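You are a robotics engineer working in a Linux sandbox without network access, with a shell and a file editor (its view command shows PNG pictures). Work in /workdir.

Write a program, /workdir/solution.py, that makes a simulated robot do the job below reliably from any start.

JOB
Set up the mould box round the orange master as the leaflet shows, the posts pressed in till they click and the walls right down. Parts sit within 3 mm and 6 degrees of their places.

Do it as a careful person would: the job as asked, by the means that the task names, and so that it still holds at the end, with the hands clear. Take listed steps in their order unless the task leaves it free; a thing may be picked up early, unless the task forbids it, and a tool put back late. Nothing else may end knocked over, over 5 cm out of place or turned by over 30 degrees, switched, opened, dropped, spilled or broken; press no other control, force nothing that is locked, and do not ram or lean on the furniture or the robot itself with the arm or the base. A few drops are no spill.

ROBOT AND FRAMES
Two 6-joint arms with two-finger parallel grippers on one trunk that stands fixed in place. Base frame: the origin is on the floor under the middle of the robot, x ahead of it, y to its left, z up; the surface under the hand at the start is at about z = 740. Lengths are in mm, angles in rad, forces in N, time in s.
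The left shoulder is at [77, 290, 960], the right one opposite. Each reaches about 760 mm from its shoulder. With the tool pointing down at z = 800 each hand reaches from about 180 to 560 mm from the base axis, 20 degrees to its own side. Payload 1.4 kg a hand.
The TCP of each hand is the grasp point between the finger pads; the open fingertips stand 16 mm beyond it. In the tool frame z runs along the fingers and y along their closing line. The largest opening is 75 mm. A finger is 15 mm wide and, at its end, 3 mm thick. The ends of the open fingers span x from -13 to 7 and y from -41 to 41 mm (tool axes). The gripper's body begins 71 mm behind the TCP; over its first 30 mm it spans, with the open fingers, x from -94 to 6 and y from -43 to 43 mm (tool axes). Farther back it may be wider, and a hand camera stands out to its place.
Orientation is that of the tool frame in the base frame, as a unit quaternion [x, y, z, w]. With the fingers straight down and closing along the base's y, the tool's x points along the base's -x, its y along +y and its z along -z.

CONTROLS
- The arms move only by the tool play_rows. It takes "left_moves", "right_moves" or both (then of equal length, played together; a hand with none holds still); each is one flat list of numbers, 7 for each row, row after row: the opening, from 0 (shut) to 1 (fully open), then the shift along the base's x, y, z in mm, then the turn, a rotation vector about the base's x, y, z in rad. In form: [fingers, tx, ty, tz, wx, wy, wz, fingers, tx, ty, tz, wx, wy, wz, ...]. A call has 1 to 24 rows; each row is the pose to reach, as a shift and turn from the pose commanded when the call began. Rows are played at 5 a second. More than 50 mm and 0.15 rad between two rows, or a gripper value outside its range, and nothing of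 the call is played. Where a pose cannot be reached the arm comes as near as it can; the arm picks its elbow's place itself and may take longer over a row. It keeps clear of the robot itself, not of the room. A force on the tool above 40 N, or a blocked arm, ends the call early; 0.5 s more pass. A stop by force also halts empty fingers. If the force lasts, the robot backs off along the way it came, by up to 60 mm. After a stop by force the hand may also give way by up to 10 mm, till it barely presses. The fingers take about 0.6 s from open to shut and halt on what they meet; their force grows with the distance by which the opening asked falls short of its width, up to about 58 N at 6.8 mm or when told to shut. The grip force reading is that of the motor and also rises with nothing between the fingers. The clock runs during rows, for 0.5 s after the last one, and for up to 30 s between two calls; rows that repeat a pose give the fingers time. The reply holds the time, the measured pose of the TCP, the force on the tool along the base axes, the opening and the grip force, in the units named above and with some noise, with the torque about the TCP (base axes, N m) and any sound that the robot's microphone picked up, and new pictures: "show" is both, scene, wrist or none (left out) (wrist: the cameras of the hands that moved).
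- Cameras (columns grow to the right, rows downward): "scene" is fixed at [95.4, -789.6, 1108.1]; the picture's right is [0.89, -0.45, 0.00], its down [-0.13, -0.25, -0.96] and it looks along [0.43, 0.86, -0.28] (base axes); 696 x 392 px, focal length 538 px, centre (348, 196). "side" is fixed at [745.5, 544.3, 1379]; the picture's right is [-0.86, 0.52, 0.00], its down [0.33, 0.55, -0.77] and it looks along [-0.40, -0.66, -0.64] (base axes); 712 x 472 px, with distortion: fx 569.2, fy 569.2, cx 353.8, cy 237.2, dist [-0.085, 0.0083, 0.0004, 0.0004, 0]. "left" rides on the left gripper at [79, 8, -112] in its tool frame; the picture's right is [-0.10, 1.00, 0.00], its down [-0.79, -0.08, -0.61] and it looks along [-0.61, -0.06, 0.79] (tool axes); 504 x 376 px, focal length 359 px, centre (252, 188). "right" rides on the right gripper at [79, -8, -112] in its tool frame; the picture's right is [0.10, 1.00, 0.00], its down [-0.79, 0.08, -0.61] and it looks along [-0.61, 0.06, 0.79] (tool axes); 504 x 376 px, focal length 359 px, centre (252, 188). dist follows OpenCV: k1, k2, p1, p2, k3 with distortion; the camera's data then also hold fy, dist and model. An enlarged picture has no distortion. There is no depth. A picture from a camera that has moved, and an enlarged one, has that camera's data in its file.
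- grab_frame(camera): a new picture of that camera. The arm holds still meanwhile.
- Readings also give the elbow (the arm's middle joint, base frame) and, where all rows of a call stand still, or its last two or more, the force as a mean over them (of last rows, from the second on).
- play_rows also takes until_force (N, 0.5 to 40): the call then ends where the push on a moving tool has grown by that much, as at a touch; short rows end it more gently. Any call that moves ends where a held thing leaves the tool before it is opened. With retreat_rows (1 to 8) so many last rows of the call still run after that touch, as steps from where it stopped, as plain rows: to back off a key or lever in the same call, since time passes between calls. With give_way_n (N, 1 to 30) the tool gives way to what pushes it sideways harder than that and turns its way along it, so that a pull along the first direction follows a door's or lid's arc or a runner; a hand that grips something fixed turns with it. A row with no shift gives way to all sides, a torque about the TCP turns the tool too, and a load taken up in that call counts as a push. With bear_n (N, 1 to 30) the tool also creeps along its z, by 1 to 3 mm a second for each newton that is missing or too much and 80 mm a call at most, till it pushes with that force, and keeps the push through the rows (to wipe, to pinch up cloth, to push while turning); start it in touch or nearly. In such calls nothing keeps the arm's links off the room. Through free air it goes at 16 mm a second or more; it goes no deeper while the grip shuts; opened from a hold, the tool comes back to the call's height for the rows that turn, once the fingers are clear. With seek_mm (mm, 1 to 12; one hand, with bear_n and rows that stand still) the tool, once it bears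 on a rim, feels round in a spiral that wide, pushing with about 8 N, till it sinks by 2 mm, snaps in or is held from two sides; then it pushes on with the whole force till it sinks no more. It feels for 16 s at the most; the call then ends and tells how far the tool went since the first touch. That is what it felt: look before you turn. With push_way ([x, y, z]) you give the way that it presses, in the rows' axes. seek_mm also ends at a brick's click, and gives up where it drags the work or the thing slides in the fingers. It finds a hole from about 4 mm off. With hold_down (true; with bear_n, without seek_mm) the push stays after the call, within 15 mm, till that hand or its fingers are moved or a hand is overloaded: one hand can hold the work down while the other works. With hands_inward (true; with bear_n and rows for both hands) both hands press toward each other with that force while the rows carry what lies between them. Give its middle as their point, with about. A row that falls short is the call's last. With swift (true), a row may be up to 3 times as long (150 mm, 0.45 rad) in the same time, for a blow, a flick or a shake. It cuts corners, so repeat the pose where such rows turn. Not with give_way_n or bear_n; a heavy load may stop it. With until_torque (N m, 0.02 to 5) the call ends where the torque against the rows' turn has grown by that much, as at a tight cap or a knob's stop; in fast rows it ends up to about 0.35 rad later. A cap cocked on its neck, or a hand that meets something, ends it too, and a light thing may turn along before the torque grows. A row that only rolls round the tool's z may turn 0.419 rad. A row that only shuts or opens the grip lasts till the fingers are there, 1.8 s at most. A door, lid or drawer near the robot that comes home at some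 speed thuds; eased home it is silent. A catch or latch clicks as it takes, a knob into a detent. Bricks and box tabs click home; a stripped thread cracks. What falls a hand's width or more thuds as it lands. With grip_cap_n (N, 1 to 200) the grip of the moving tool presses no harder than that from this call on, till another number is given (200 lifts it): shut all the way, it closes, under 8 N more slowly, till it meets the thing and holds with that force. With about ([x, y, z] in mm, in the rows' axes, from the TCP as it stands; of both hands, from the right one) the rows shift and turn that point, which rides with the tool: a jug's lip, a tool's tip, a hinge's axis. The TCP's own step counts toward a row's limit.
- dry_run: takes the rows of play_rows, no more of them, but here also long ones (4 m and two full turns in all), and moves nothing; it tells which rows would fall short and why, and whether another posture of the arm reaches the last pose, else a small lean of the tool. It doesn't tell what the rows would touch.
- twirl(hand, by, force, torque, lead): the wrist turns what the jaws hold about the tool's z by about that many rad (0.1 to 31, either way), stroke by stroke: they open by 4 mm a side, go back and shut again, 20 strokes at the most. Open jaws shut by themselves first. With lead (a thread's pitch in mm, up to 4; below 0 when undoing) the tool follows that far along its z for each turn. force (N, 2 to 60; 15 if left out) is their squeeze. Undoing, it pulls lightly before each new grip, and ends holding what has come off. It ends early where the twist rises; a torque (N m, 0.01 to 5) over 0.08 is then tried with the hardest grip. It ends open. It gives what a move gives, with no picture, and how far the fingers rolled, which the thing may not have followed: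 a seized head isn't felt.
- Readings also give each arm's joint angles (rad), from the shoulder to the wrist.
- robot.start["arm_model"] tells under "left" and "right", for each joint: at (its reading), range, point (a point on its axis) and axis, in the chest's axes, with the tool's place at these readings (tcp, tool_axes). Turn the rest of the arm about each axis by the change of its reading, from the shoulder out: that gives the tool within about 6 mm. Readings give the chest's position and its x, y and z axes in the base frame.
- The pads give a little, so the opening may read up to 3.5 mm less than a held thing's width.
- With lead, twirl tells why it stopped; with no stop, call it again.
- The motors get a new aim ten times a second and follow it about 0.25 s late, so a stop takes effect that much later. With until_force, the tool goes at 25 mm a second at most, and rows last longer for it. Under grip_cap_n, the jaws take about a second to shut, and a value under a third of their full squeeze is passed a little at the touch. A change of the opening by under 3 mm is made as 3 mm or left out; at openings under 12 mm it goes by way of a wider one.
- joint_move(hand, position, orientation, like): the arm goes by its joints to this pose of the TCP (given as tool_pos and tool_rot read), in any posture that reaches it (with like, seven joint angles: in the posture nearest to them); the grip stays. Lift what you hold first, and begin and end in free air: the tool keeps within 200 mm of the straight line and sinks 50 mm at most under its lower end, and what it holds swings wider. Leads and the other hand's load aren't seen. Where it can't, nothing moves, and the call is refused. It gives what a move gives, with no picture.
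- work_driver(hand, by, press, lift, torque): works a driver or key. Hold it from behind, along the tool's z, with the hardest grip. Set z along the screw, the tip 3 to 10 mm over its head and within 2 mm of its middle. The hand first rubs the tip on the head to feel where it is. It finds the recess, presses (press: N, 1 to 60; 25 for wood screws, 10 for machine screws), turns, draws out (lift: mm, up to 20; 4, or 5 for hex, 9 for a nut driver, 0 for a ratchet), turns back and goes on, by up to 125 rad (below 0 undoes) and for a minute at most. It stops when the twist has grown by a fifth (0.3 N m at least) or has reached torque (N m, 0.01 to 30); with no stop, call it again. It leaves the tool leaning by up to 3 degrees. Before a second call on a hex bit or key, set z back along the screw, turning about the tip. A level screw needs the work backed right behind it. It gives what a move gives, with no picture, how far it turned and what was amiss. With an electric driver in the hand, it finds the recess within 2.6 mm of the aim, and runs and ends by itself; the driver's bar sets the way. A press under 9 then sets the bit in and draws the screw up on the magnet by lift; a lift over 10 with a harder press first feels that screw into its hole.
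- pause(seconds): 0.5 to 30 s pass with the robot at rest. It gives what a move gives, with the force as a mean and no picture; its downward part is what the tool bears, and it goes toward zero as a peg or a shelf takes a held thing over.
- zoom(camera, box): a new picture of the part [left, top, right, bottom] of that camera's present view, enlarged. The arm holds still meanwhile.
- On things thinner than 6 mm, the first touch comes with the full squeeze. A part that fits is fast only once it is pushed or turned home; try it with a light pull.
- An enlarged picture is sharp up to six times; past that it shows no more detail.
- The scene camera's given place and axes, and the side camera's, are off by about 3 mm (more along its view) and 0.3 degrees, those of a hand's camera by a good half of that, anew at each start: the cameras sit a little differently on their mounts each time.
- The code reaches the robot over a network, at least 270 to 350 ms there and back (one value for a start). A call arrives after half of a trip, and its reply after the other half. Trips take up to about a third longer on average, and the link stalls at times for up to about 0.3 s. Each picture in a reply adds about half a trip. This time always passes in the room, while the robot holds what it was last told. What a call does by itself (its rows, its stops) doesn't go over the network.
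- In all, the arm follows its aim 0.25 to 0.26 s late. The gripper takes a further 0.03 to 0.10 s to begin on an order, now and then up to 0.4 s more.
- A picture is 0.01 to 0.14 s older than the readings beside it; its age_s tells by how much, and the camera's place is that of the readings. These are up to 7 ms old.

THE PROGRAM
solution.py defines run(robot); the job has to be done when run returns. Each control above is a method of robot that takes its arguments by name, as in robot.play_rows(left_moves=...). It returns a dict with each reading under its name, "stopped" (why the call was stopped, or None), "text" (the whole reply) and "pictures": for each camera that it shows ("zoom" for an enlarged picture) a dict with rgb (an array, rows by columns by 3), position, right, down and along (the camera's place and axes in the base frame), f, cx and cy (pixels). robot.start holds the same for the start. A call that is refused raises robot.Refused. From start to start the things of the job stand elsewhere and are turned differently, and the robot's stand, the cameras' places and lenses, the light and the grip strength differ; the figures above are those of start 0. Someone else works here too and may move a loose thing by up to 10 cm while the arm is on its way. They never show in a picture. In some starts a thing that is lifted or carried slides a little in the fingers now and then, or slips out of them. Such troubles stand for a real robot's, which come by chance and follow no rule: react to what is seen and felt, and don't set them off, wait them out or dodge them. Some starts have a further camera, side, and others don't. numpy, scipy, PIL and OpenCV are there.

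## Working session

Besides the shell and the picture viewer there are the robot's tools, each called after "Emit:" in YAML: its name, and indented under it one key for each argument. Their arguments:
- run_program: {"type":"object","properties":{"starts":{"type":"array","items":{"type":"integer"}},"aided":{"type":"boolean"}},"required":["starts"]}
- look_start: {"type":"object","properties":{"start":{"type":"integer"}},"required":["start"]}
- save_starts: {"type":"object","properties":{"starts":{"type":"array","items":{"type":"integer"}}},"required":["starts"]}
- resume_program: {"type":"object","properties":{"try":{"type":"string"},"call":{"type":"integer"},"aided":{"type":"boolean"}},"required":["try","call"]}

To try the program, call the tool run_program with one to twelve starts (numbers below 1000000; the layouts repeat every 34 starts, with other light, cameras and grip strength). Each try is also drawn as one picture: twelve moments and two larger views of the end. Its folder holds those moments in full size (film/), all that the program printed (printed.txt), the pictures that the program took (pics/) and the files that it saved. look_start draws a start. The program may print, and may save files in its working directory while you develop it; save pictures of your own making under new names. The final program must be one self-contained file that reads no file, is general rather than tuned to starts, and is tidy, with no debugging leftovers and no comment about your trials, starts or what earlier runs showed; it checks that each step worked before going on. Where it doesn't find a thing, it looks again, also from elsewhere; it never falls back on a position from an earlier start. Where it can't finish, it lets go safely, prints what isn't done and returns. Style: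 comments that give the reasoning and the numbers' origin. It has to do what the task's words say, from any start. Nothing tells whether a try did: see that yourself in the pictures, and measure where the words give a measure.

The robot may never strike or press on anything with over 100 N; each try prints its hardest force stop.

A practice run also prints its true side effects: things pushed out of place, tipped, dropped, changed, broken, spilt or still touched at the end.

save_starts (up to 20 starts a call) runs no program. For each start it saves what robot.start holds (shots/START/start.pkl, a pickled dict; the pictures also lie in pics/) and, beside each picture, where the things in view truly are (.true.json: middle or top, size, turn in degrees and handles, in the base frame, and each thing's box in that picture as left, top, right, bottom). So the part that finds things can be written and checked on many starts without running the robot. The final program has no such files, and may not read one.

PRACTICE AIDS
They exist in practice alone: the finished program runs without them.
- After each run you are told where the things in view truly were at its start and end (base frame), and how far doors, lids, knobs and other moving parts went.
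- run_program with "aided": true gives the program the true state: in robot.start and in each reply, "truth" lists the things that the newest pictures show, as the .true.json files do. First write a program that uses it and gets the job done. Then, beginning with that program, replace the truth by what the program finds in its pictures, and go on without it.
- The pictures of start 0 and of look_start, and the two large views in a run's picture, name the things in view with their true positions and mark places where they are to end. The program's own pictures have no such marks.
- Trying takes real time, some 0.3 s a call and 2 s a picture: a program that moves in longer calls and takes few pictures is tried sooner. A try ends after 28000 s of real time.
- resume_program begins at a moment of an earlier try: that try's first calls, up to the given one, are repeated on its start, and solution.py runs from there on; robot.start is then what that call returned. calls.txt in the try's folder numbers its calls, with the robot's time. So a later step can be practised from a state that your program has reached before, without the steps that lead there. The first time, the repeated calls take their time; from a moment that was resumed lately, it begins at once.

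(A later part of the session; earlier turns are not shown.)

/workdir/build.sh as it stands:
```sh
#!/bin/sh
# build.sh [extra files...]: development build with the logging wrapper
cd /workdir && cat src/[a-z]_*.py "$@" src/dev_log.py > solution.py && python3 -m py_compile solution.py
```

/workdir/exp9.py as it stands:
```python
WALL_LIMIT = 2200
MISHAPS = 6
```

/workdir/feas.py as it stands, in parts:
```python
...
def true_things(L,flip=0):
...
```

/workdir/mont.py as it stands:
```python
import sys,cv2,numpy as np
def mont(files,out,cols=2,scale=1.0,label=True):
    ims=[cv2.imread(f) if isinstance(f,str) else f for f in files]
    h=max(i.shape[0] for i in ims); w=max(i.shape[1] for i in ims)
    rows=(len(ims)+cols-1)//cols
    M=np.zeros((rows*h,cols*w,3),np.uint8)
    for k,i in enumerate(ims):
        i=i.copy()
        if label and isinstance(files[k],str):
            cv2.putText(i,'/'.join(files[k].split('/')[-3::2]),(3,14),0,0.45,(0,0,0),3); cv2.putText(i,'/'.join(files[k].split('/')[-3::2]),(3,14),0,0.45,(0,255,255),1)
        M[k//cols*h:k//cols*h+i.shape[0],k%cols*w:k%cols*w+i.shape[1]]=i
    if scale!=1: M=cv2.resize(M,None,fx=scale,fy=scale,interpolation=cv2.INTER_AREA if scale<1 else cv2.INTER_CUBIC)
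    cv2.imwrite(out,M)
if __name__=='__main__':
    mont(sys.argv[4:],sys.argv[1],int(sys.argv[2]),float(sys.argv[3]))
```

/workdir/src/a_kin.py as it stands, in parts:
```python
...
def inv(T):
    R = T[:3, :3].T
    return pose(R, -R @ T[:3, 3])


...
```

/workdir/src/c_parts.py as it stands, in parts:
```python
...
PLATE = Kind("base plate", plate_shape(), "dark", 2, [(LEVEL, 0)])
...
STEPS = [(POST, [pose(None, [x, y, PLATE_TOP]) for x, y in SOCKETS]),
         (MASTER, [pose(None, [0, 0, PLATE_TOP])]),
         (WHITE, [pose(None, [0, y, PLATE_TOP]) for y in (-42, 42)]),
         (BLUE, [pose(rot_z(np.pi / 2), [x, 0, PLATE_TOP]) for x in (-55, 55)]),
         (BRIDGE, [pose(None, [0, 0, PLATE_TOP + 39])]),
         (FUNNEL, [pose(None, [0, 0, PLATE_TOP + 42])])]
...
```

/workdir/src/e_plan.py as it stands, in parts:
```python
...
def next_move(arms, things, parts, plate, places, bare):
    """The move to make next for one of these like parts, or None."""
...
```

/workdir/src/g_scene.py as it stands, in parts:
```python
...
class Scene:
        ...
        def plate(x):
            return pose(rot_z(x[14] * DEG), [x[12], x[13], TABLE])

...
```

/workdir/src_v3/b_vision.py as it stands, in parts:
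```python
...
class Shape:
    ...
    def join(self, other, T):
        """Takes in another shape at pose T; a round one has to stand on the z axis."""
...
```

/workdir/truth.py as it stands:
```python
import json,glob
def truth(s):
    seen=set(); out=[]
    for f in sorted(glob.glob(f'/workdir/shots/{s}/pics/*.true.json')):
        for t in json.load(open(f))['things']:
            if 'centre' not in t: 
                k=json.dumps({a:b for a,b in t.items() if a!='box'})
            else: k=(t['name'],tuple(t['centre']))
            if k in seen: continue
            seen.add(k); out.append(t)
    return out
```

```bash
cd /workdir; head -c 29000 src/h_job.py
```

```text
# ---------------------------------------------------------------- the job

MOVES, MISHAPS = 80, 12     # the job takes 11 to 17 moves when nothing goes wrong


def between_pads(change):
    """Of a change of pose in the tool's axes, the part that flat pads allow: a slide along them and a turn in their plane."""
    pad = np.array([0, 0, 8.0])
    R = rot(rotvec(change[:3, :3]) * [0, 1, 0])
    return pose(R, apply(change, pad) * [1, 0, 1] - R @ pad)


class Job(Scene):

    # ------------------------------------------------------------ measuring

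    def see_held(self, arm, views, loose=True):
        """Measures how the part sits between the fingers; while it is hidden, the last measure stands."""
        kind, axes = arm.held.kind, arm.tool[:3, :3]
        seen = [(view, self.covers(view, arm.held)) for view in views]
        seen = [(view, covers) for view, covers in seen if shown(view, kind.shape, arm.part, covers) > 0.2]
        if seen:
            T, support = best_fit(seen, kind.shape, arm.part, [], (2, 1, 2, 1, 2, 1), 3, axes)
            if loose and (support < 0.55 or farthest(kind, arm.part, T) > 2.5):
                # It may have slid along the pads and turned between them.
                turned = [arm.tool @ between_pads(pose(rot([0, a * DEG, 0]))) @ arm.in_hand for a in range(-40, 41, 4)]
                others = [U for view, covers in seen for U in sweep(view, kind.shape, turned, lattice(16, 0, 20) @ axes.T, covers)]
                T, support = best_fit(seen, kind.shape, arm.part, others, (2, 1, 2, 1, 3, 1), 3, axes)
            self.robot.note("held", arm.side, kind.name, support, arm.in_hand, inv(arm.tool) @ T, arm.tool)  #DEV
            if support > 0.35:
                arm.in_hand = inv(arm.tool) @ T

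    def measure(self, arm, thing, reach=4, loose=True):
        """Brings a part, held or just let go, and the plate up to date, as the working arm's readings have them.

        A hand's camera judges distance badly, and sees a wall only edge-on; so the idle arm's camera watches from
        the side. Gives how well the pictures bear out the part (None if it is hidden).
        """
        views = [arm.picture()]
        if self.watcher:
            views.append(self.watcher.zoom(np.vstack([apply(self.plate.T, PLATE.corners), apply(arm.part if arm.held else thing.T, thing.kind.corners)])))
        plates = [self.see_plate(view, r, thing) for view, r in zip(views, (reach, 7))]
        if all(T is None for T in plates):
            raise Moved("the plate isn't where it was")
        if plates[0] is not None:
            self.set_plate(plates[0])
        if plates[-1] is None:
            views = views[:1]
        elif len(views) > 1:
            views[1].move(self.plate.T @ inv(plates[1]))
        if arm.held:
            self.see_held(arm, views, loose)
        # Last, all is fitted together: the plate, the part, and the place of the second camera.
        T, shape, sights = arm.part if arm.held else thing.T, self.assembly(thing), []
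        for i, view in enumerate(views):
            covers = self.covers(view, thing)
            if shown(view, thing.kind.shape, T, covers) > 0.2:
                sights.append((view, thing.kind.shape, T, covers, [1, 2][:i + 1]))
        showing = len(sights)
        sights += [(view, shape, self.plate.T, self.covers(view, self.plate, *[other for other in self.built() if other is not thing]), [0, 2][:i + 1])
                   for i, view in enumerate(views) if plates[i] is not None]
        spread = (1.5, 0.7, 1.5, 1, 1.5, 1) if arm.held else (1, 1, 3, 1, 1, 1)
        (plate, part, _), supports = fit_together(sights, [doubt(self.plate.middle, (3, 3, 2, 0.4, 0.4, 1)), doubt(apply(T, thing.kind.middle), spread, arm.tool[:3, :3]),
                                                           doubt(self.plate.middle, (3, 3, 3, 0.3, 0.3, 0.3))], 2.5 if arm.held else 4)
        self.set_plate(plate @ self.plate.T)
        if arm.held:
            arm.in_hand = inv(arm.tool) @ part @ T
        else:
            thing.T = part @ T
        self.robot.note("joint", thing.kind.name, supports, showing, T, part @ T, self.plate.T, [(v.side, v.pose) for v in views], _, [(t.kind.name, t.place) for t in self.built() if t is not thing])  #DEV
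        return supports[:showing].max() if showing else None

    def offset(self, arm, place, q=None):
        """How far the held part's tip and its axes are off a place on the plate (base axes; mm, rad)."""
        tip = pose(None, arm.held.kind.tip)
        return np.r_[gap(self.plate.T @ place @ tip, arm.true.forward(arm.q if q is None else q) @ arm.in_hand @ tip)]

    def tool_at(self, arm, place, height):
        return shifted(self.plate.T @ place, height * UP) @ inv(arm.in_hand)

    # ------------------------------------------------------------ taking a part

    def face(self, arm, tool, points, share):
        """Goes above a tool pose if that shows a share of the points; else to where the camera faces them."""
        above = arm.true.forward(arm.lifted(arm.solve(tool)[0], self.height() - 15))
        if arm.sees(above[None], points)[0] >= share:
            self.travel(arm, above)
        elif not self.turn_to(arm, points.mean(0), 240, 0, 15):
            raise Trouble("the %s arm's camera can't be brought there" % arm.side)

    def come_down(self, arm, goal):
        """Straight down onto a tool pose, by way of the travelling height if the hand isn't above it."""
        shift, turn = gap(arm.tool, goal)
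        if np.hypot(*shift[:2]) > 15 or np.linalg.norm(turn) > 12 * DEG or not arm.aim_known:
            self.travel(arm, goal)
        else:
            over = shifted(goal, -min(shift[2] / 2, 0) * UP)
            arm.follow(np.vstack([arm.line(arm.tool, over), arm.line(over, goal)]), 15)

    def land(self, arm, goal):
        """The last stretch to a tool pose, with the fingertips to 2 mm: half the play that they have in a tight spot."""
        def errors(q):
            shift, turn = gap(arm.true.forward(q) @ pose(None, [0, 0, 12]), goal @ pose(None, [0, 0, 12]))
            return np.r_[shift / 2.0, turn / (2.5 * DEG)]
        arm.straight(goal, 12)
        arm.settle(errors, 4)

    def spy(self, arm, thing):
        """Brings a part up to date before the hand comes down on it; someone may have moved it."""
        if thing.place is not None:
            self.measure(arm, thing, 8)
            return
        if thing.astray:
            T, support = self.examine(arm, thing.kind, [thing.T], [thing])
            found = Thing(thing.kind, T) if support is None or support > 0.35 else None
        else:
            found = [Thing(thing.kind, T) for _, T in self.sighted(arm, arm.picture(), thing.kind, thing.middle, 22, [thing])]
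            found = found[0] if found else self.confirm(arm, thing.kind, thing.T, [thing])
        if found is None:
            raise Moved("the %s isn't where it was" % thing.kind.name)
        thing.T = like_turn(thing.kind, found.T, thing.T)

    def close_on(self, move):
        """From a little way off: looks once more, brings the fingers round the part and grips it."""
        arm, thing, kind = move.arm, move.thing, move.thing.kind
        T, support = self.examine(arm, kind, [thing.T], [thing])
        self.robot.note("near", "%.2f" % (support or 0), gap(thing.T, T)[0])  #DEV
        if support is not None and (support < 0.35 or farthest(kind, thing.T, T) > 12):
            raise Trouble("the %s isn't under the hand" % kind.name)
        tool = like_turn(kind, T if thing.astray else levelled(kind, T), thing.T) @ move.grip
        self.land(arm, tool)
        if kind in (WHITE, BLUE) and move.width > 10 and not self.partner(arm).held:
            arm.sink([0, 0, 16], 6)         # a flat wall's edges are but 5 mm high: the fingertips go down till they touch
        self.robot.note("landed", gap(arm.tool, tool))  #DEV
        arm.grip(0.0)
        self.robot.note("gripped", arm.width, gap(arm.tool, tool))  #DEV
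        # The pads give, so the opening reads up to 3.5 mm less than the part's width.
        if not max(move.width - 4, 2) < arm.width < move.width + 2:
            raise Trouble("the %s wasn't gripped" % kind.name)
        arm.in_hand = between_pads(inv(arm.tool) @ tool) @ inv(move.settled)
        arm.held, arm.snapped, thing.place, thing.failures = thing, False, None, 0

    def grasp(self, move):
        arm, thing = move.arm, move.thing
        arm.opening = 75.0
        self.face(arm, move.tool, apply(thing.T, thing.kind.corners), 0.9)
        self.spy(arm, thing)
        shift, turn = gap(move.tool, thing.T @ move.grip)
        self.robot.note("take", arm.side, thing.kind.name, move.tool @ inv(move.grip), thing.T, move.grip, move.opening)  #DEV
        if np.linalg.norm(shift) > 12 or np.linalg.norm(turn) > 10 * DEG:
            raise Trouble("the %s lies otherwise than it did" % thing.kind.name)
        # The fingers come down along the faces that they are to grip.
        across = thing.T[:3, :3] @ move.across
        arm.opening = move.opening
        self.come_down(arm, shifted(thing.T @ move.grip, 30 * unit(UP - across * across[2])))
        self.close_on(move)

    def pass_on(self, giver, tool, move):
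        """Holds the part out at a tool pose, and has the other hand take it."""
        taker, thing, planned = move.arm, giver.held, giver.in_hand
        self.robot.note("pass", giver.side, thing.kind.name, move.cost, tool, move.tool, move.settled)  #DEV
        self.travel(giver, tool)
        self.see_held(giver, [giver.picture()])
        if farthest(thing.kind, planned, giver.in_hand) > 5:
            raise Trouble("the %s has slid in the fingers" % thing.kind.name)
        thing.T, thing.astray = giver.tool @ like_turn(thing.kind, giver.in_hand, planned), True
        taker.opening, self.parked = move.opening, None
        try:
            taker.travel(backed(thing.T @ move.grip), self.height())
            self.close_on(move)
            giver.held = None
        finally:
            idle = giver if taker.held else taker
            self.working = self.partner(idle)
            idle.grip(min(max(idle.opening, idle.width + 12), 75))
            idle.straight(backed(idle.tool), 12)
            self.park(idle)
        self.see_held(taker, [taker.picture()])

    # ------------------------------------------------------------ setting it down

    def turn_costs(self, arm, goal, on_plate):
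        """For each like turn of a goal for the held part: how awkward it is, and the opening to let go with."""
        kind = arm.held.kind
        rise, sight = (kind.entry + HOVER, landmarks(self.plate)) if on_plate else (LIFT, None)
        return tool_costs(arm, goal @ kind.turns @ inv(arm.in_hand), round(arm.width), self.others(arm.held), rise, sight)

    def best_turn(self, arm, goal, on_plate, begun=None):
        """The like turn of a goal for the held part that suits the arm best, and the opening to let go with."""
        kind, (costs, openings) = arm.held.kind, self.turn_costs(arm, goal, on_plate)
        if np.isinf(costs.min()):
            raise Trouble("the %s can't be set there as it is held" % kind.name)
        # A turn that has been begun with is kept as long as it can be.
        costs -= [100 * np.array_equal(turn, begun) for turn in kind.turns]
        return kind.turns[costs.argmin()], openings[costs.argmin()]

    def lower(self, arm, place, height, force):
        """Straight toward a height above the place, and on till the part bears down with this force."""
        arm.follow(arm.line(arm.tool, self.tool_at(arm, place, height)), 6, arm.leaning(apply(arm.part, arm.held.kind.tip), force))
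        self.robot.note("press", force, self.offset(arm, place), "")  #DEV

    def line_up(self, arm, place):
        """Hovers where sinking by the shoulder alone will take the part's tip into its lead-in."""
        kind = arm.held.kind
        # A third of what the lead-ins take in, or less.
        limits = np.array([0.8, 0.8, 4, 1.5 * DEG, 1.5 * DEG, (20 if kind.round else 1.5 if kind is POST else 0.8) * DEG])

        def errors(q):
            height = self.offset(arm, place, q)[2] - kind.entry
            at_entry = self.offset(arm, place, arm.sunk(q, apply(arm.in_hand, kind.tip), height))
            at_entry[2] = height - HOVER
            return at_entry / limits

        for attempt in range(5):
            if attempt == 0 or np.abs(errors(arm.q)).max() > 6:
                q = arm.solve(self.tool_at(arm, place, kind.entry))[0][0]
                self.come_down(arm, arm.true.forward(arm.sunk(q, apply(arm.in_hand, kind.tip), -HOVER)))
            else:
                arm.settle(errors, 5)
            self.watch(arm, place)
            self.measure(arm, arm.held)
            self.robot.note("hover", errors(arm.q))  #DEV
            if np.abs(errors(arm.q)).max() < 1.4:
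                break

    def watch(self, arm, place):
        if not self.watcher:
            self.post_watcher(arm, arm.held.kind.shape, shifted(self.plate.T @ place, arm.held.kind.entry * UP),
                              np.array([self.tool_at(arm, place, height) for height in (arm.held.kind.entry, 0)]))

    def enter(self, arm, place, aside):
        """Tries to bring the held part a little way into its place, aiming `aside` of it; tells whether it went in."""
        kind, aim = arm.held.kind, place @ pose(None, [*aside, 0])
        wall = kind in (WHITE, BLUE)
        if wall:
            # A wall has but 0.5 mm of play lengthwise. So the corner nearer the shoulder goes 7 mm ahead, in the middle
            # of its 5 mm deep slot, and is then drawn to the slot's back, which brings the other corner over its own.
            end = kind.corners[:, 0].max() * np.sign((self.plate.T @ place)[:3, 0] @ (arm.true.origin - self.plate.middle))
            aim, drawn = (aim @ pose(rot([0, 3.5 / end, 0]), [x * np.sign(end), 0, 3.5]) for x in (-1.8, 2.5))
        self.line_up(arm, aim)
        arm.sink(apply(arm.in_hand, kind.tip), self.offset(arm, aim)[2] - kind.entry + (5 if wall else 7))
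        self.robot.note("sunk0", self.offset(arm, aim))  #DEV
        if wall:
            self.lower(arm, drawn, kind.entry - 12, 0)
        self.lower(arm, place, max(kind.entry - (18 if wall else 10), 0), 2)
        self.measure(arm, arm.held)
        self.robot.note("sunk", self.offset(arm, place))  #DEV
        return self.offset(arm, place)[2] < kind.inside and np.linalg.norm(self.offset(arm, place)[3:5]) < 5 * DEG

    def seat(self, arm, place):
        """Takes an entered part right down; tells whether it is there."""
        if arm.held.kind is POST:
            # A post clicks at 12 to 20 N. If the robot ends the push first, it may still have clicked.
            with suppress(Trouble):
                for force in (12, 16, 20, 24, 28):
                    if not arm.snapped:
                        self.lower(arm, place, 0, force)
            return arm.snapped
        for force in (3, 6, 9):
            # Step by step, so that a part that sticks isn't leant on.
            for height in np.arange(self.offset(arm, place)[2] - 20, 0, -20):
                self.lower(arm, place, height, 0)
                if self.offset(arm, place)[2] > height + 10:
                    return False
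            self.lower(arm, place, 0, force)
            self.measure(arm, arm.held, loose=False)
            self.robot.note("pressed", self.offset(arm, place), arm.snapped)  #DEV
            if self.offset(arm, place)[2] < 1.5:
                return True
        return False

    def release(self, arm, opening):
        arm.relax()
        thing = arm.let_go()
        arm.grip(opening)
        arm.clear_of(apply(thing.T, thing.kind.corners)[:, 2].max() + 8)

    def lay_down(self, arm, goal):
        thing = arm.held
        turn, opening = self.best_turn(arm, goal, False)
        self.travel(arm, shifted(goal @ turn @ inv(arm.in_hand), 25 * UP))
        self.see_held(arm, [arm.picture()])
        self.land(arm, shifted(goal @ turn @ inv(arm.in_hand), 6 * UP))
        arm.sink(apply(arm.in_hand, thing.kind.middle), 10)
        self.release(arm, opening)
        thing.T, thing.astray = levelled(thing.kind, thing.T), False

    def leave(self, arm, place, opening):
        """Lets go of a part that is built in, and looks whether it stays in its place and is right down."""
        thing, clicked = arm.held, arm.snapped and arm.held.kind is POST
        thing.place, thing.astray, thing.home = shifted(place, max(self.offset(arm, place)[2], 0) * UP * (not clicked)), False, clicked
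        self.release(arm, opening)
        arm.grip(75.0)
        thing.T = self.plate.T @ thing.place
        if not clicked:
            support = self.measure(arm, thing)
            self.robot.note("placed", thing.kind.name, support or 0, gap(self.plate.T @ place, like_turn(thing.kind, thing.T, self.plate.T @ place)))  #DEV
            if support is not None and support < 0.3 or not self.lodge(thing):
                thing.place, thing.astray = None, True
                raise Moved("the %s didn't stay in its place" % thing.kind.name)

    def build_in(self, arm, place):
        """Carries the held part to a place on the plate and builds it in."""
        kind = arm.held.kind
        turn, opening = self.best_turn(arm, self.plate.T @ place, True)
        self.travel(arm, arm.true.forward(arm.lifted(arm.solve(self.tool_at(arm, place @ turn, kind.entry + HOVER + 10))[0], self.height() - 10)))
        self.watch(arm, place @ turn)
        self.measure(arm, arm.held, 8)
        # Where the pictures mislead, they do so alike each time: later tries aim a little aside.
        for aside in ((0, 0), (0, 0), (1.7, 0), (-1.7, 0), (0, 1.7), (0, -1.7)):
            turn, opening = self.best_turn(arm, self.plate.T @ place, True, turn)
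            # A post that is held aslant would turn in the fingers before it clicks: it is left loose, to be taken anew.
            if self.enter(arm, place @ turn, aside) and (kind is POST and abs(arm.in_hand[2, 2]) < 0.78 or self.seat(arm, place @ turn)):
                return self.leave(arm, place @ turn, opening)
            arm.rise(kind.entry + HOVER - self.offset(arm, place @ turn)[2], 8)
        arm.shunned.append(self.tool_at(arm, place @ turn, 0))
        arm.held.failures += 1
        raise Trouble("the %s didn't go in" % kind.name)

    # ------------------------------------------------------------ the steps

    def todo(self):
        """The kind of part that the leaflet's next step takes; None when all are done."""
        return next((kind for kind in COUNTS if len(self.free_places(kind))), None)

    def plan(self, kind):
        """The next move for a part of this kind. One that sits loosely in its place, or has fallen, may be in the others' way."""
        if self.missing(kind):
            raise Moved("a %s is missing" % kind.name)
        parts = [thing for thing in self.things if thing.kind is kind and not thing.home]
        for thing in parts:
            if thing.place is None:
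                thing.T = rested(thing, [slab for slab in self.things if slab.kind not in COUNTS])
        first = [thing for thing in parts if thing.place is not None] or [thing for thing in parts if thing.astray]
        for some in [first, parts] if 0 < len(first) < len(parts) else [parts]:
            move = next_move(self.arms, self.things, some, self.plate, self.free_places(kind), self.bare)
            if move:
                return move
        raise Moved("no way was found to move a %s" % kind.name)

    def make(self, move):
        """Takes a part and brings it to its place, or a stage nearer."""
        arm, thing, old_place = move.arm, move.thing, move.thing.place
        self.robot.note("move", thing.kind.name, move.arm.side, move.cost, move.settled, move.place)  #DEV
        try:
            self.grasp(move)
        except Trouble as trouble:
            arm.shunned.append(move.tool)
            thing.failures += 1
            if thing.failures > 1:
                thing.place, thing.astray = None, True
                raise Moved(str(trouble))
            raise
        if old_place is not None and move.place is not None and np.allclose(old_place[:2, 3], move.place[:2, 3]):
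            self.measure(arm, thing, loose=False)
            place = inv(self.plate.T) @ like_turn(thing.kind, self.plate.T @ move.place, arm.part)
            if self.seat(arm, place):
                return self.leave(arm, place, move.opening)
        arm.rise(LIFT + thing.kind.entry * (old_place is not None), 8)
        if move.place is not None:
            self.build_in(arm, move.place)
        elif move.goal is not None:
            self.lay_down(arm, move.goal)

    def carry_on(self, arm):
        """Plans anew for a part that is still in the hand: to a free place, down onto the table, or into the other hand."""
        thing, kind, places = arm.held, arm.held.kind, self.free_places(arm.held.kind)
        arm.clear_of(self.height())
        self.see_held(arm, [arm.picture()])
        costs = [self.turn_costs(arm, self.plate.T @ place, True)[0].min() for place in places]
        if min(costs) < AWKWARD and thing.failures < 2:
            return self.build_in(arm, places[np.argmin(costs)])
        if kind not in (WHITE, BLUE):
            for poses, onward in stopovers(self.arms, self.others(thing), kind, self.plate, places, self.bare):
                totals = onward + [self.turn_costs(arm, T, False)[0].min() for T in poses]
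                if np.isfinite(totals.min()):
                    thing.failures = 0
                    return self.lay_down(arm, poses[totals.argmin()])
        offer = meeting(arm, self.partner(arm), self.things, self.plate, places, self.height())
        if offer and (thing.failures > 1 or offer[1].cost < min(costs) + 2):
            return self.pass_on(arm, *offer)
        self.build_in(arm, places[np.argmin(costs)])

    def recover(self, trouble):
        """Gets the hands clear after something went wrong, and looks again at what may have changed."""
        for arm in (self.working, self.partner(self.working)):
            if not arm.held and arm.lowest(arm.tool[None])[0] < self.height():
                arm.grip(min(max(arm.opening, arm.width + 8), 75))
            arm.clear_of(self.height())
        if isinstance(trouble, Moved):
            self.find_plate()
            if not self.find_strays():
                self.find_all()

    def check(self):
        """Looks at the finished box from all round; a part that fits clearly better elsewhere, or nowhere, is sought anew."""
        views = self.look_round([self.working, self.partner(self.working)], self.plate.middle + 30 * UP)
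        for thing in self.built():
            seen = [(view, self.covers(view, thing)) for view in views]
            seen = [(view, covers) for view, covers in seen if shown(view, thing.kind.shape, thing.T, covers) > 0.2]
            if seen and thing.kind is not POST:
                _, there = fit(seen, thing.kind.shape, thing.T, (0.7, 0.7, 0.7, 0.5, 0.5, 0.5), 1.5)
                T, best = fit(seen, thing.kind.shape, thing.T, (2, 2, 3, 1, 1, 1), 5)
                self.robot.note("check", thing.kind.name, len(seen), there, best, gap(thing.T, T))  #DEV
                if max(there, best) < 0.25 or best > there + 0.15 and np.linalg.norm(gap(thing.T, T)[0]) > 3:
                    thing.place, thing.home, thing.astray = None, False, True
        if self.todo():
            raise Moved("a %s is out of its place" % self.todo().name)

    def work(self):
        """Does the leaflet's steps; after a mishap it looks again and plans anew."""
        self.calibrate()
        self.find_all()
        trouble, mishaps = None, 0
        for _ in range(MOVES):
            try:
                if trouble:
                    self.recover(trouble)
                    trouble = None
                if self.working.held:
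                    self.carry_on(self.working)
                elif self.todo():
                    self.make(self.plan(self.todo()))
                else:
                    return self.check()
            except Trouble as error:
                print("TROUBLE", type(error).__name__, str(error)[:110], len(self.robot.log))  #DEV
                self.robot.note("trouble", str(error))  #DEV
                trouble, mishaps = trouble if isinstance(trouble, Moved) else error, mishaps + 1
                if mishaps > MISHAPS:
                    raise

    def put_away(self, arm):
        """Sets what the hand holds down on a bare spot of the table, turned as it is."""
        for spot in free_spots(self.others(arm.held), 50, self.bare):
            goal = shifted(arm.tool, [*(spot - arm.part[:3, 3])[:2], TABLE + 3 - arm.lowest(arm.tool[None])[0]])
            if arm.solve(goal)[1][0] > 0.03:
                self.travel(arm, goal)
                break
        self.release(arm, 75.0)

    def withdraw(self):
        """Takes both hands clear of everything, empty."""
        with suppress(Trouble):
            self.recover(None)
        for arm in self.arms:
            with suppress(Trouble):
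                if arm.held:
                    self.put_away(arm)
        for arm in (self.working, self.partner(self.working)):
            with suppress(Trouble):
                self.park(arm)


def run(robot):
    job = Job(robot)
    try:
        job.work()
    except (Trouble, robot.Refused) as trouble:
        print("Stopped: %s." % trouble)
    job.withdraw()
    done = [thing.kind for thing in job.built() if thing.home]
    left = ["%d x %s" % (count - done.count(kind), kind.name) for kind, count in COUNTS.items() if done.count(kind) < count]
    print("Not built in: %s." % ", ".join(left) if left else "The mould box is set up.")
```

```bash
cd /workdir; tail -c +29001 src/h_job.py; echo ------; cat feas.py feas2.py t21.py nl.py st.py
```

```text
------
from dev import *
from truth import truth
st=pickle.load(open('shots/0/start.pkl','rb'))
class R0: start=st
arms=[Arm(R0,'left'),Arm(R0,'right')]
KN={'mould base plate':PLATE,'fluted master model':MASTER,'long white wall':WHITE,'notched blue wall':BLUE,'yellow bridge bar':BRIDGE,'red pouring funnel':FUNNEL,'slotted corner post':POST,'post holder':POST_HOLDER,'wall holder':WALL_HOLDER,'funnel holder':FUNNEL_HOLDER}
def true_things(L,flip=0):
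    out=[]
    for t in L:
        k=KN.get(t['name'])
        if k is None: continue
        R=rot_z(t['yaw']*DEG); c=np.array(t['centre'],float)
        if k is POST and t['tilt']>45: R=R@rot_z(flip*np.pi)@ON_SIDE
        m=k.middle if k is not PLATE else np.array([0,0,12.])
        if k in (POST_HOLDER,WALL_HOLDER,FUNNEL_HOLDER,MASTER,BRIDGE): T=pose(R,[c[0],c[1],t['foot_top_z'][0]])
        else: T=pose(R,c-R@m)
        out.append(Thing(k,T))
    W=[t for t in out if t.kind in (WHITE,BLUE)]
    if len(W)==4 and not any(t.kind is WALL_HOLDER for t in out):
        c=np.mean([w.T[:3,3] for w in W],0); out.append(Thing(WALL_HOLDER,pose(W[0].T[:3,:3],[c[0],c[1],740])))
    return out
if __name__=='__main__':
  print(len(hand_points(38)[0]))
  RISE={POST:22,MASTER:18,WHITE:62,BLUE:62,BRIDGE:20,FUNNEL:25}
  for s in range(34):
    t0=time.time()
    things=true_things(truth(s),s%2); plate=[t for t in things if t.kind is PLATE][0]; msg=[]
    for kind,places in STEPS:
        places=list(places); parts=[t for t in things if t.kind is kind]
        parts.sort(key=lambda t:t.T[2,2])
        for p in parts:
            others=[t for t in things if t is not p]; best=(np.inf,); pk=pl=np.inf
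            for a in arms:
                c0=grip_costs(a,kind,[p.T],others,18)[0][0]+kind.costs
                c1=grip_costs(a,kind,[plate.T@P for P in places],others,RISE[kind])[0]
                pk=min(pk,c0.min()); pl=min(pl,(c1+kind.costs).min())
                c=c0+c1; i,j=np.unravel_index(c.argmin(),c.shape)
                if c[i,j]<best[0]: best=(c[i,j],a.side,i,j)
            tag=kind.name[:2]+('L' if p.T[2,2]<.5 else '')
            msg.append(tag+(':%.0f%s'%(best[0],best[1][0]) if best[0]<np.inf else ':[%.0f|%.0f]'%(pk,pl)))
            P=places.pop(best[2] if best[0]<np.inf else 0); p.T=plate.T@P
    print(s,np.round(plate.T[:2,3]),' '.join(msg),'%.0fs'%(time.time()-t0),flush=True)
from feas import *
from multiprocessing import Pool
def one(s):
    t0=time.time(); things=true_things(truth(s),s%2); plate=[t for t in things if t.kind is PLATE][0]; msg=[]
    for kind,places in STEPS:
        places=list(places)
        for it in range(12):
            parts=[t for t in things if t.kind is kind and not t.home]; parts=[t for t in parts if t.place is not None] or parts
            if not places or not parts: break
            m=next_move(arms,things,parts,plate,places,lambda s,r:True)
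            if m is None:
                msg.append(kind.name[:2]+':NONE'); p=parts[0]; p.home=True; p.place=places.pop(); p.T=plate.T@p.place; continue
            lean=np.degrees(np.arccos(min(1,np.abs(m.hold[:3,1]).max())))
            msg.append(kind.name[:1]+('L' if m.thing.T[2,2]<.5 else '')+('>' if m.place is None else ':')+'%.0f%s'%(m.cost,m.arm.side[0])+'%d'%round(np.degrees(np.arcsin(m.hold[0,2]))*-1)+('/%d'%round(lean) if lean>1 else ''))
            ly=m.thing.lying; m.thing.T=m.goal; m.thing.place=m.place
            if m.place is not None and not ly: m.thing.home=True; places=[p for p in places if not np.allclose(p,m.place)]
    return '%d %s %.0fs'%(s,' '.join(msg),time.time()-t0)
if __name__=='__main__':
    with Pool(2) as p:
        for r in p.imap(one,[int(a) for a in sys.argv[1:]] or range(34)): print(r,flush=True)
# holder detection statistics
from ov import *
import sys
def arms_of(d,D):
    A=mounts(D)
    import re
    txt=open(d+'/printed.txt').read(); m=re.findall(r'array\(\[([^\]]*)\]\)',txt)
    for s,o in zip(('left','right'),m): A[s].true.set_offsets(np.array([float(v) for v in o.split(',')])*DEG)
    return A
def survey_views(d):
    D=load_run(d); A=arms_of(d,D)
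    i1=[n[0] for n in D['notes'] if n[1]=='things'][0]; i0=max(n[0] for n in D['notes'] if n[1]=='spot' and n[0]<i1)
    out=[]
    for i in range(i0+1,i1+1):
        name,kw,r=D['log'][i]
        if name=='grab_frame':
            a=A[kw['camera']]; a.width=75; v=a.view(r['pictures'][kw['camera']])
            c=v.on_level(np.array([252,188-0.24*v.f]),TABLE)[0]
            if np.linalg.norm(v.pose[:3,3]-c)>315: out.append((i,v,c))
    return D,out
if __name__=='__main__':
  for d in sys.argv[1:]:
    try: D,V=survey_views(d)
    except Exception as e: print(d,e); continue
    tr=all_truth(D); est=[n for n in D['notes'] if n[1]=='things'][0][2]
    for kind in (POST_HOLDER,FUNNEL_HOLDER):
        t=[np.array(x['centre'][:2]) for x in tr if x['name']==kind.name]
        e=[T[:2,3] for k,T in est if k==kind.name]
        C=[]
        for i,v,c in V:
            for sc,T in search(v,kind,c[:2],300,4.0,3):
                U,s=fit([(v,[])],kind.shape,T,(5,5,1,.7,.7,5),5)
                C.append((sc,s,min([np.linalg.norm(U[:2,3]-x) for x in t],default=-1),U[:2,3]))
        good=[c for c in C if 0<=c[2]<10]; bad=sorted([c for c in C if not 0<=c[2]<10],key=lambda c:-c[0]*c[1])[:3]
        print(d[5:],kind.name[:4],'err %.0f'%(np.linalg.norm(t[0]-e[0]) if t and e else -1),'| true',' '.join('%.2f/%.2f'%c[:2] for c in good),'| false',' '.join('%.2f/%.2f'%c[:2] for c in bad),flush=True)
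import sys,pickle,numpy as np
from scipy.spatial.transform import Rotation
np.set_printoptions(precision=1,suppress=True,linewidth=220)
def g(A,B): return np.r_[B[:3,3]-A[:3,3],np.degrees(Rotation.from_matrix(B[:3,:3]@A[:3,:3].T).as_rotvec())]
def d6(v): v=np.array(np.r_[v],float); v[3:]=np.degrees(v[3:]); return v
MID={'post':23.5,'master':16,'white wall':26,'blue wall':26,'bridge':9,'funnel':23}
def terr(D,i,held,P,tool):
    tr=D['log'][i][2].get('truth')
    if not tr or not held: return ()
    T=tool@held[1]; m=T[:3,3]+T[:3,2]*MID[held[0]]
    pl=[t for t in tr if 'base plate' in t['name']]; pa=[t for t in tr if held[0] in t['name'] and 'holder' not in t['name']]
    if not pl or not pa: return ()
    pa=min(pa,key=lambda t:np.linalg.norm(t['centre']-m))
    e=(m-P[:3,3]-[0,0,12])-(np.array(pa['centre'])-pl[0]['centre'])
    R=T[:3,:3] if held[0] in('white wall','blue wall','bridge') else np.eye(3)
    return ('ERR',e@R)
def jerr(D,i,name,T,P):
    """estimate - truth of the part relative to the plate"""
    tr=None
    for j in (i,i-1):
        tr=D['log'][j][2].get('truth')
        if tr and any('base plate' in t['name'] for t in tr) and any(name in t['name'] for t in tr): break
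    if not tr: return ()
    m=T[:3,3]+T[:3,2]*MID[name]
    pl=[t for t in tr if 'base plate' in t['name']]; pa=[t for t in tr if name in t['name'] and 'holder' not in t['name']]
    if not pl or not pa: return ()
    pa=min(pa,key=lambda t:np.linalg.norm(t['centre']-m))
    e=(m-P[:3,3]-[0,0,12])-(np.array(pa['centre'])-pl[0]['centre'])
    R=T[:3,:3] if name in('white wall','blue wall','bridge') else np.eye(3)
    return ('ERR',e@R)
def show(d,lo=0,hi=10**9,only=None,skip=('spot','examine','cand','confirm','holders','things','nudge')):
    D=pickle.load(open(d+'/log.pkl','rb'))
    held=None
    for n in D['notes']:
        i,k=n[:2]; a=n[2:]
        if k=='held': held=(a[1],a[4] if a[2]>0.4 else a[3])
        if k=='move' or k=='placed': held=None
        if not lo<=i<=hi or (k not in only if only else k in skip): continue
        if k=='plate': a=(a[0][0],'%.2f'%a[1],g(a[2],a[3]))
        elif k=='joint': a=(a[0],np.array2string(a[1],precision=2),a[2],g(a[3],a[4]))+jerr(D,i,a[0],a[4],a[5])
        elif k=='held': a=(a[1],'%.2f'%a[2],g(a[3],a[4]))
        elif k=='take': a=(a[0],a[1],g(a[2],a[3]),a[5])
        elif k=='move': a=(a[0],a[1],'%.1f'%a[2],'tilt %.0f'%np.degrees(np.arccos(-a[3][2,2])),None if a[4] is None else a[4][:2,3])
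        elif k in('landed',): a=(d6(a[0]),)
        elif k=='gripped': a=(a[0],d6(a[1]))
        elif k in('sunk0','sunk','pressed','off'): a=(d6(a[0]),)+a[1:]
        elif k=='press':
            r=D['log'][i][2]; sd='left' if 'left_moves' in D['log'][i][1] else 'right'
            a=(a[0],d6(a[1]),r[sd+'_wrist_force'],[l for l in r['text'].split('\n') if 'heard' in l])
        elif k=='placed': a=(a[0],'%.2f'%a[1],d6(a[2]))
        elif k=='cand': a=(a[1],'%.2f %.2f'%a[2:4],a[4][:3,3])
        elif k=='confirm': a=(a[0],'%.2f %.1f'%a[1:3],a[3][:3,3])
        print(i,k,*a)
    return D
if __name__=='__main__':
    a=sys.argv[1:]; show(a[0],*[int(x) for x in a[1:3]],only=a[3].split(',') if len(a)>3 else None)
# st.py runs... : per-move summary
import sys,pickle,glob,numpy as np
from nl import jerr,d6
np.set_printoptions(precision=1,suppress=True,linewidth=220)
for d in sys.argv[1:]:
    D=pickle.load(open(d+'/log.pkl','rb')); print(d)
    cur=None;rows=[]
    for n in D['notes']:
        i,k=n[:2]; a=n[2:]
        if k=='move': cur=dict(i=i,name=a[0],side=a[1][0],cost=a[2],tilt=np.degrees(np.arccos(-a[3][2,2])),place=a[4] is not None,tries=0,err=[],sup=[],hov=0,end='',w=set()); rows.append(cur)
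        if cur is None: continue
        if k=='joint':
            e=jerr(D,i,a[0],a[4],a[5]); cur['last']=e[1] if e else None; cur['ls']=a[1]; cur['w'].add(len(a[6]))
        if k=='hover': cur['hov']+=1
        if k=='sunk0': cur['tries']+=1; cur['err'].append(cur.get('last')); cur['sup'].append(cur['ls'])
        if k=='placed': cur['end']='ok %.2f %s'%(a[1],d6(a[2])[:3])
        if k=='trouble': cur['end']+=' TROUBLE '+a[0][:60]
    for r in rows:
        print(' %4d %-10s %s c%4.1f t%2.0f %s tries %d hov %d cams %s'%(r['i'],r['name'],r['side'],r['cost'],r['tilt'],'P' if r['place'] else 'T',r['tries'],r['hov'],sorted(r['w'])),*r['err'][:3],np.array2string(r['sup'][0],precision=2) if r['sup'] else '',r['end'])
```

```bash
cd /workdir; cat dev.py | head -60; cat ov.py | head -50; cat > feas2.py <<'EOF'
from feas import *
from multiprocessing import Pool
def one(s):
    t0=time.time(); things=true_things(truth(s),s%2); plate=[t for t in things if t.kind is PLATE][0]; msg=[]
    for kind,places in STEPS:
        places=list(places)
        for it in range(12):
            parts=[t for t in things if t.kind is kind and not t.home]; parts=[t for t in parts if t.place is not None] or parts
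            if not places or not parts: break
            m=next_move(arms,things,parts,plate,np.array(places),lambda s,r:True)
            if m is None or m.goal is None:
                msg.append(kind.name[:2]+(':NONE' if m is None else ':PICKONLY')); p=parts[0]; p.home=True; p.place=places.pop(); p.T=plate.T@p.place; continue
            h=np.linalg.inv(m.thing.T)@m.tool
            msg.append(kind.name[:1]+('L' if m.thing.T[2,2]<.5 else '')+('>' if m.place is None else ':')+'%.0f%s'%(m.cost,m.arm.side[0])+'%d'%round(np.degrees(np.arccos(-m.settled[2,2]))))
            ly=m.thing.lying; m.thing.T=m.goal; m.thing.place=m.place
            if m.place is not None and not ly: m.thing.home=True; places=[p for p in places if not np.allclose(p,m.place)]
    return '%d %s %.0fs'%(s,' '.join(msg),time.time()-t0)
if __name__=='__main__':
    with Pool(2) as p:
        for r in p.imap(one,[int(a) for a in sys.argv[1:]] or range(34)): print(r,flush=True)
EOF
export OMP_NUM_THREADS=1 OPENBLAS_NUM_THREADS=1; timeout 560 python3 feas2.py
```

```text
import json,glob,pickle,hashlib,os,sys,time
from PIL import Image
from mont import mont
def load_src(*names):
    for n in (names or [f for f in sorted(glob.glob('/workdir/src/[a-z]_*.py'))]):
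        exec(compile(open(n).read(),n,'exec'),globals())
load_src()
np.set_printoptions(precision=2,suppress=True,linewidth=190)
def load_pic(f):
    p=json.load(open(f[:-4]+'.json')); p['rgb']=np.array(Image.open(f).convert('RGB')); return p
def draw(view,items,scale=2,img=None,dot=1):
    im=cv2.resize(view.rgb[:,:,::-1],None,fx=scale,fy=scale,interpolation=cv2.INTER_CUBIC) if img is None else img
    for it in items:
        shape,T=it[:2]; cov=it[2] if len(it)>2 else (); col=it[3] if len(it)>3 else (0,255,0)
        p,t,w=visible_edges(view,shape,T,cov)
        for u in view.project(apply(T,p)):
            cv2.circle(im,tuple(np.round(((u+0.5)*scale-0.5)*16).astype(int)),int(16*dot),col,-1,cv2.LINE_AA,4)
    return im
def shape_fit(make,par,views,Ts,free,schedule=((12,2.0),(8,1.5),(4,1.0),(2.5,0.7),(2,0.7),(1.5,0.7)),prior=(30,0.1),covers=None,verbose=True):
    """fit shape parameters and one pose per view"""
    par=dict(par); Ts=[T.copy() for T in Ts]; n=len(free); T0=[T.copy() for T in Ts]; p0=dict(par)
    for reach,sigma in schedule:
        S=make(**par); D=[make(**dict(par,**{k:par[k]+1e-3})) for k in free]
        data=[]
        for i,(v,T) in enumerate(zip(views,Ts)):
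            eye=apply(inv(T),v.pose[:3,3]); P,Tn,W=S.edges(eye)
            p,t,w=visible_edges(v,S,T,covers[i] if covers else ())
            if len(p)==0: data.append(None); continue
            idx=np.array([np.abs(P-x).sum(1).argmin() for x in p])
            loc,px,nr=outline(v,T,p,t); J=twist_rows(v,loc,nr,T[:3,3])
            Js=np.stack([(J[:,:3]*((d.edges(eye)[0][idx]-p)@T[:3,:3].T/1e-3)).sum(1) for d in D],1) if n else np.zeros((len(p),0))
            data.append((J,Js,w,*edge_candidates(v,px,nr,reach,sigma)))
        N=n+6*len(Ts); x=np.zeros(N)
        for width in np.geomspace(reach*0.6,max(reach*0.25,0.5),5):
            H=np.zeros((N,N)); g=np.zeros(N); sup=[]
            H[np.arange(n),np.arange(n)]=1/3.0**2; g[:n]=[(p0[k]-par[k])/9 for k in free]
            for i,d in enumerate(data):
                s=slice(n+6*i,n+6*i+6); L=np.diag([prior[0]**-2.]*3+[prior[1]**-2.]*3); H[s,s]+=L; g[s]+=L@np.r_[gap(Ts[i],T0[i])]
                if d is None: sup.append(0); continue
                J,Js,w,o,st=d; ix=np.r_[np.arange(n),np.arange(N)[s]]; A=np.c_[Js,J]
                m,c=soft_match(o,st,A@x[ix],width); ww=w*c/width**2
                H[np.ix_(ix,ix)]+=A.T@(A*ww[:,None]); g[ix]+=A.T@(ww*m); sup.append((c*w).sum()/w.sum())
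            x=np.linalg.solve(H,g)
        for k,d in zip(free,x[:n]): par[k]+=d
        Ts=[nudged(T,x[n+6*i:n+6*i+3],x[n+6*i+3:n+6*i+6]) for i,T in enumerate(Ts)]
    if verbose: print({k:round(float(par[k]),2) for k in free},'sd',np.sqrt(np.diag(np.linalg.inv(H)))[:n],'support',np.array(sup))
    return par,Ts,np.array(sup)
# ov.py RUN idx... : overlays of the fits noted at these calls
from data import *
KINDS={k.name:k for k in (PLATE,POST,MASTER,WHITE,BLUE,BRIDGE,FUNNEL)}
def mounts(D):
    st=D['log'][0][2]; out={}
    for s in ('left','right'):
        a=Arm(Fake(st),s); a.find_mount(a.view(st['pictures'][s])); out[s]=a
    return out
def width_at(D,i,side):
    while side+'_gripper_width' not in D['log'][i][2]: i-=1
    return D['log'][i][2][side+'_gripper_width']
def view_at(D,A,i,side,tool):
    p=list(D['log'][i][2]['pictures'].values())[0]; v=View(p); v.tool=tool; v.pose=tool@A[side].mount
    v.covers=[(hand_shape(round(max(width_at(D,i,side)+1,9))),tool,0.)]; return v
def assembly(built):
    sh=Shape(); sh.join(PLATE.shape,np.eye(4))
    for n,P in built: sh.join(KINDS[n].shape,P)
    return sh
def overlay(D,A,i,scale=1.5):
    while not D['log'][i][2].get('pictures'): i+=1
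    ns=[n for n in D['notes'] if n[0]==i and n[1] in('held','plate','examine')]
    if not ns:
        p=list(D['log'][i][2]['pictures'].values())[0]; im=cv2.resize(p['rgb'][:,:,::-1],None,fx=scale,fy=scale); s=''
    else:
        n=ns[-1]
        if n[1]=='held':
            v=view_at(D,A,i,n[2],n[7]); im=draw(v,[(KINDS[n[3]].shape,n[7]@n[6],v.covers)],scale); s=n[4]
        elif n[1]=='plate':
            v=view_at(D,A,i,n[2],n[6]); im=draw(v,[(assembly(n[7]),n[5],v.covers)],scale); s=n[3]
        else:
            v=view_at(D,A,i,n[2],n[6]); T,s=max(n[5],key=lambda f:f[1]); im=draw(v,[(KINDS[n[3]].shape,T,v.covers)],scale)
        s='%.2f'%s
    for w,c in((3,(0,0,0)),(1,(0,255,255))): cv2.putText(im,'%d %s'%(i,s),(4,18),0,0.6,c,w)
    return im
if __name__=='__main__':
    ims=[]
    for a in sys.argv[1:]:
        if a.startswith('runs'): D=load_run(a); A=mounts(D)
        else: ims.append(overlay(D,A,int(a),1.3 if len(sys.argv)<9 else 1))
    mont(ims,'pics/m.png',2 if len(ims)<5 else 3)
0 p:2l24 p:2r24 pL:8l64 p:2l12 pL>6l90 pL:4l59 p:1r0 m:2r20 w:3r24 w:2r0 b:2r24 b:2r12 b:7r42 f:2l36 9s
1 p:2l0 pL>5l90 pL:3l48 p:2r0 pL>5l90 pL:3l48 p:1l0 pL>6l90 pL:3l48 p:1l0 m:2l20 w:2r12 w:2r12 b:2r12 b:2r24 b:5l50 f:3l43 13s
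2 p:2l0 p:2l24 pL:3l54 p:2l12 pL:3l54 p:1l0 m:2l20 w:3r24 w:3r36 b:2r12 b:14r36 b:13l30 f:2l28 6s
3 p:2l0 p:2l0 pL:5l48 p:1l0 pL:7l64 p:1l0 m:3l43 w:2r0 w:2r0 b:2r12 b:6r24 b:7r42 f:2l10 2s
4 p:3l36 p:2l12 pL:3l54 p:2l12 pL:4l59 p:1l0 m:2l20 w:4r48 w:3r36 b:2r24 b:13r36 b:3l30 f:2l28 2s
5 p:2l0 p:2l0 p:2l24 pL:5l54 p:1r0 m:2l20 w:2r0 w:2r0 b:2r12 b:2r12 b:5r42 f:2r10 4s
6 p:3l36 p:2l24 p:2l12 pL:4l59 p:1l0 m:2l20 w:3r24 w:3l24 b:3l36 b:2r12 b:4r42 f:2l20 4s
7 p:2l0 pL:4l42 p:1l0 pL:5l64 p:1l0 pL>9l90 pL:3l54 p:1l0 m:2l20 w:2r0 w:2r12 b:2r12 b:2r24 b:2l15 f:2l20 7s
8 p:2l0 pL:4l59 p:2r0 pL:5l64 p:1l0 pL>5l90 pL:4r54 p:1l0 m:2l20 w:2r0 w:2r0 b:2r12 b:12r24 b:3l30 f:3l43 7s
9 p:2l12 p:1l0 pL:4l59 p:1l0 pL:4l42 p:1l0 m:2l28 w:3l24 w:2r12 b:2r12 b:4l36 b:10l30 f:2l10 8s
10 p:1l0 p:1l0 pL:6l64 p:1r0 pL>7l110 pL:3r54 p:1r0 m:2l28 w:2r0 w:3r0 b:2r12 b:13r36 b:2r15 f:2l10 5s
11 p:2l24 pL:3l54 p:2l0 pL:3l54 p:1l0 pL>5l90 pL:4r59 p:1r0 m:3l43 w:2r12 w:3r24 b:3r36 b:10r36 b:10l42 f:2l36 9s
12 p:2l24 p:3l36 pL:4l59 p:1l0 pL:5l59 p:1r0 m:4l50 w:3r24 w:2r12 b:3r24 b:3r24 b:13r50 f:2l20 5s
13 p:3l48 p:3r48 pL:4l64 p:2l24 pL>5l90 pL:4r59 p:2r12 m:2r28 w:4r48 w:3r24 b:11r48 b:4r36 b>5l0 b:3r30 f:3l36 9s
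14 p:2l12 pL:4l59 p:1l0 pL>5l90 pL:4l54 p:1l0 pL>6l90 pL:4l54 p:1l0 m:2l20 w:2r12 w:3r24 b:2r12 b:3r36 b:10l42 f:2l10 11s
15 p:2l12 p:1l0 pL:7l64 p:1l0 pL>5l90 pL:3l54 p:1l0 m:2l36 w:2r0 w:2r12 b:2r12 b:2r12 b:4r42 f:3l43 4s
16 p:2l24 pL:4l59 p:2l24 pL:4l59 p:2l0 pL:8l48 p:1l0 m:2l20 w:3r36 w:3r24 b:2r24 b:34l48 b>13r42 b:2l0 f:2l20 6s
17 p:2l24 pL:3l54 p:2l12 pL:3l54 p:2l0 pL:3l54 p:1l0 m:2l28 w:3l12 w:9l36 b:5l36 b:3r36 b>19l50 b:2l15 f:3l43 4s
18 p:2l12 p:1l0 pL>5l90 pL:4l54 p:1l0 pL>5r90 pL:4r59 p:1l0 m:2l20 w:2r0 w:2r12 b:2r12 b:3r24 b:3l30 f:2l28 8s
19 p:1l0 p:2l24 p:1l0 pL:5l59 p:1r0 m:3l36 w:2r0 w:2r0 b:2r12 b:2r12 b:7r42 f:3l43 3s
20 p:3l36 p:2l24 pL>5l90 pL:3l54 p:2l12 pL>5l90 pL:3l54 p:1l0 m:3r43 w:3r36 w:3r12 b:2r12 b:13r36 b:3l15 f:2l20 6s
21 p:2l0 p:1l0 pL>4l90 pL:3l48 p:1l0 pL:4l42 p:1l0 m:2l28 w:2r0 w:3r12 b:2r24 b:2r12 b:11l42 f:2l10 11s
22 p:2l24 p:3l36 pL:3l48 p:2l12 pL:4l54 p:1l0 m:3l43 w:3r36 w:3r24 b:10r48 b:6r48 b:11l42 f:2l20 5s
23 p:2l0 p:1l0 pL>5l90 pL:4l54 p:1l0 pL>5l90 pL:4l54 p:1l0 m:2l28 w:2r0 w:2r12 b:2r12 b:3r36 b:3r30 f:3r43 8s
24 p:2l0 p:2l24 pL:4l59 p:1l0 pL>6l90 pL:4r59 p:1r0 m:2l20 w:2r0 w:2r0 b:2r12 b:2r12 b:4l42 f:2l20 6s
25 p:2l0 p:2r24 p:1l0 pL:4l59 p:1l0 m:3l43 w:2r12 w:2r0 b:2r12 b:2r12 b:3r30 f:2l10 3s
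26 p:2l0 pL:4l59 p:1r0 pL>5r90 pL:3r54 p:1r0 pL>7l90 pL:4l59 p:1l0 m:2l20 w:2r0 w:2r0 b:2r12 b:3r24 b:3l30 f:3l43 9s
27 p:3l36 pL:3r54 p:2r0 pL:3l42 p:2l0 pL>5l110 pL:3r54 p:1r0 m:3l43 w:4r36 w:2r0 b:2r24 b:2r12 b>18r42 b:2r0 f:3l43 9s
28 p:2l12 p:1l0 pL:4l59 p:1l0 pL>4l90 pL:3l54 p:1l0 m:3l43 w:3l24 w:3r24 b:2r24 b:4r36 b:3l30 f:3l43 4s
29 p:2l24 pL:4r42 p:2r0 pL:4r48 p:1r0 pL:6l64 p:1r0 m:2l36 w:2r12 w:2r0 b:2r12 b:3r24 b:12l50 f:2r36 6s
30 p:2l24 pL:4l59 p:2l12 pL>5l90 pL:3l42 p:2l0 pL>5l90 pL:3l42 p:1l0 m:2l28 w:3r12 w:8r36 b:3r36 b:19r24 b:17l50 f:2r36 13s
31 p:2l24 p:3r36 p:2l12 pL:4l59 p:1r0 m:2l36 w:2r12 w:2r0 b:2r24 b:2r12 b:4r30 f:2l28 3s
32 p:2l12 p:2l24 p:2l24 pL>4l90 pL:3l54 p:1l0 m:2l20 w:3r24 w:5l48 b:5l48 b:10r24 b>20r50 b:2l15 f:6l50 9s
33 p:2l12 pL:4l59 p:1l0 pL:4l54 p:1l0 pL:5l59 p:1l0 m:2r28 w:2r0 w:2r12 b:2r12 b:2r24 b:14r50 f:3l43 6s
```

```bash
cd /workdir; ./build.sh exp9.py
```

```text
(no output)
```

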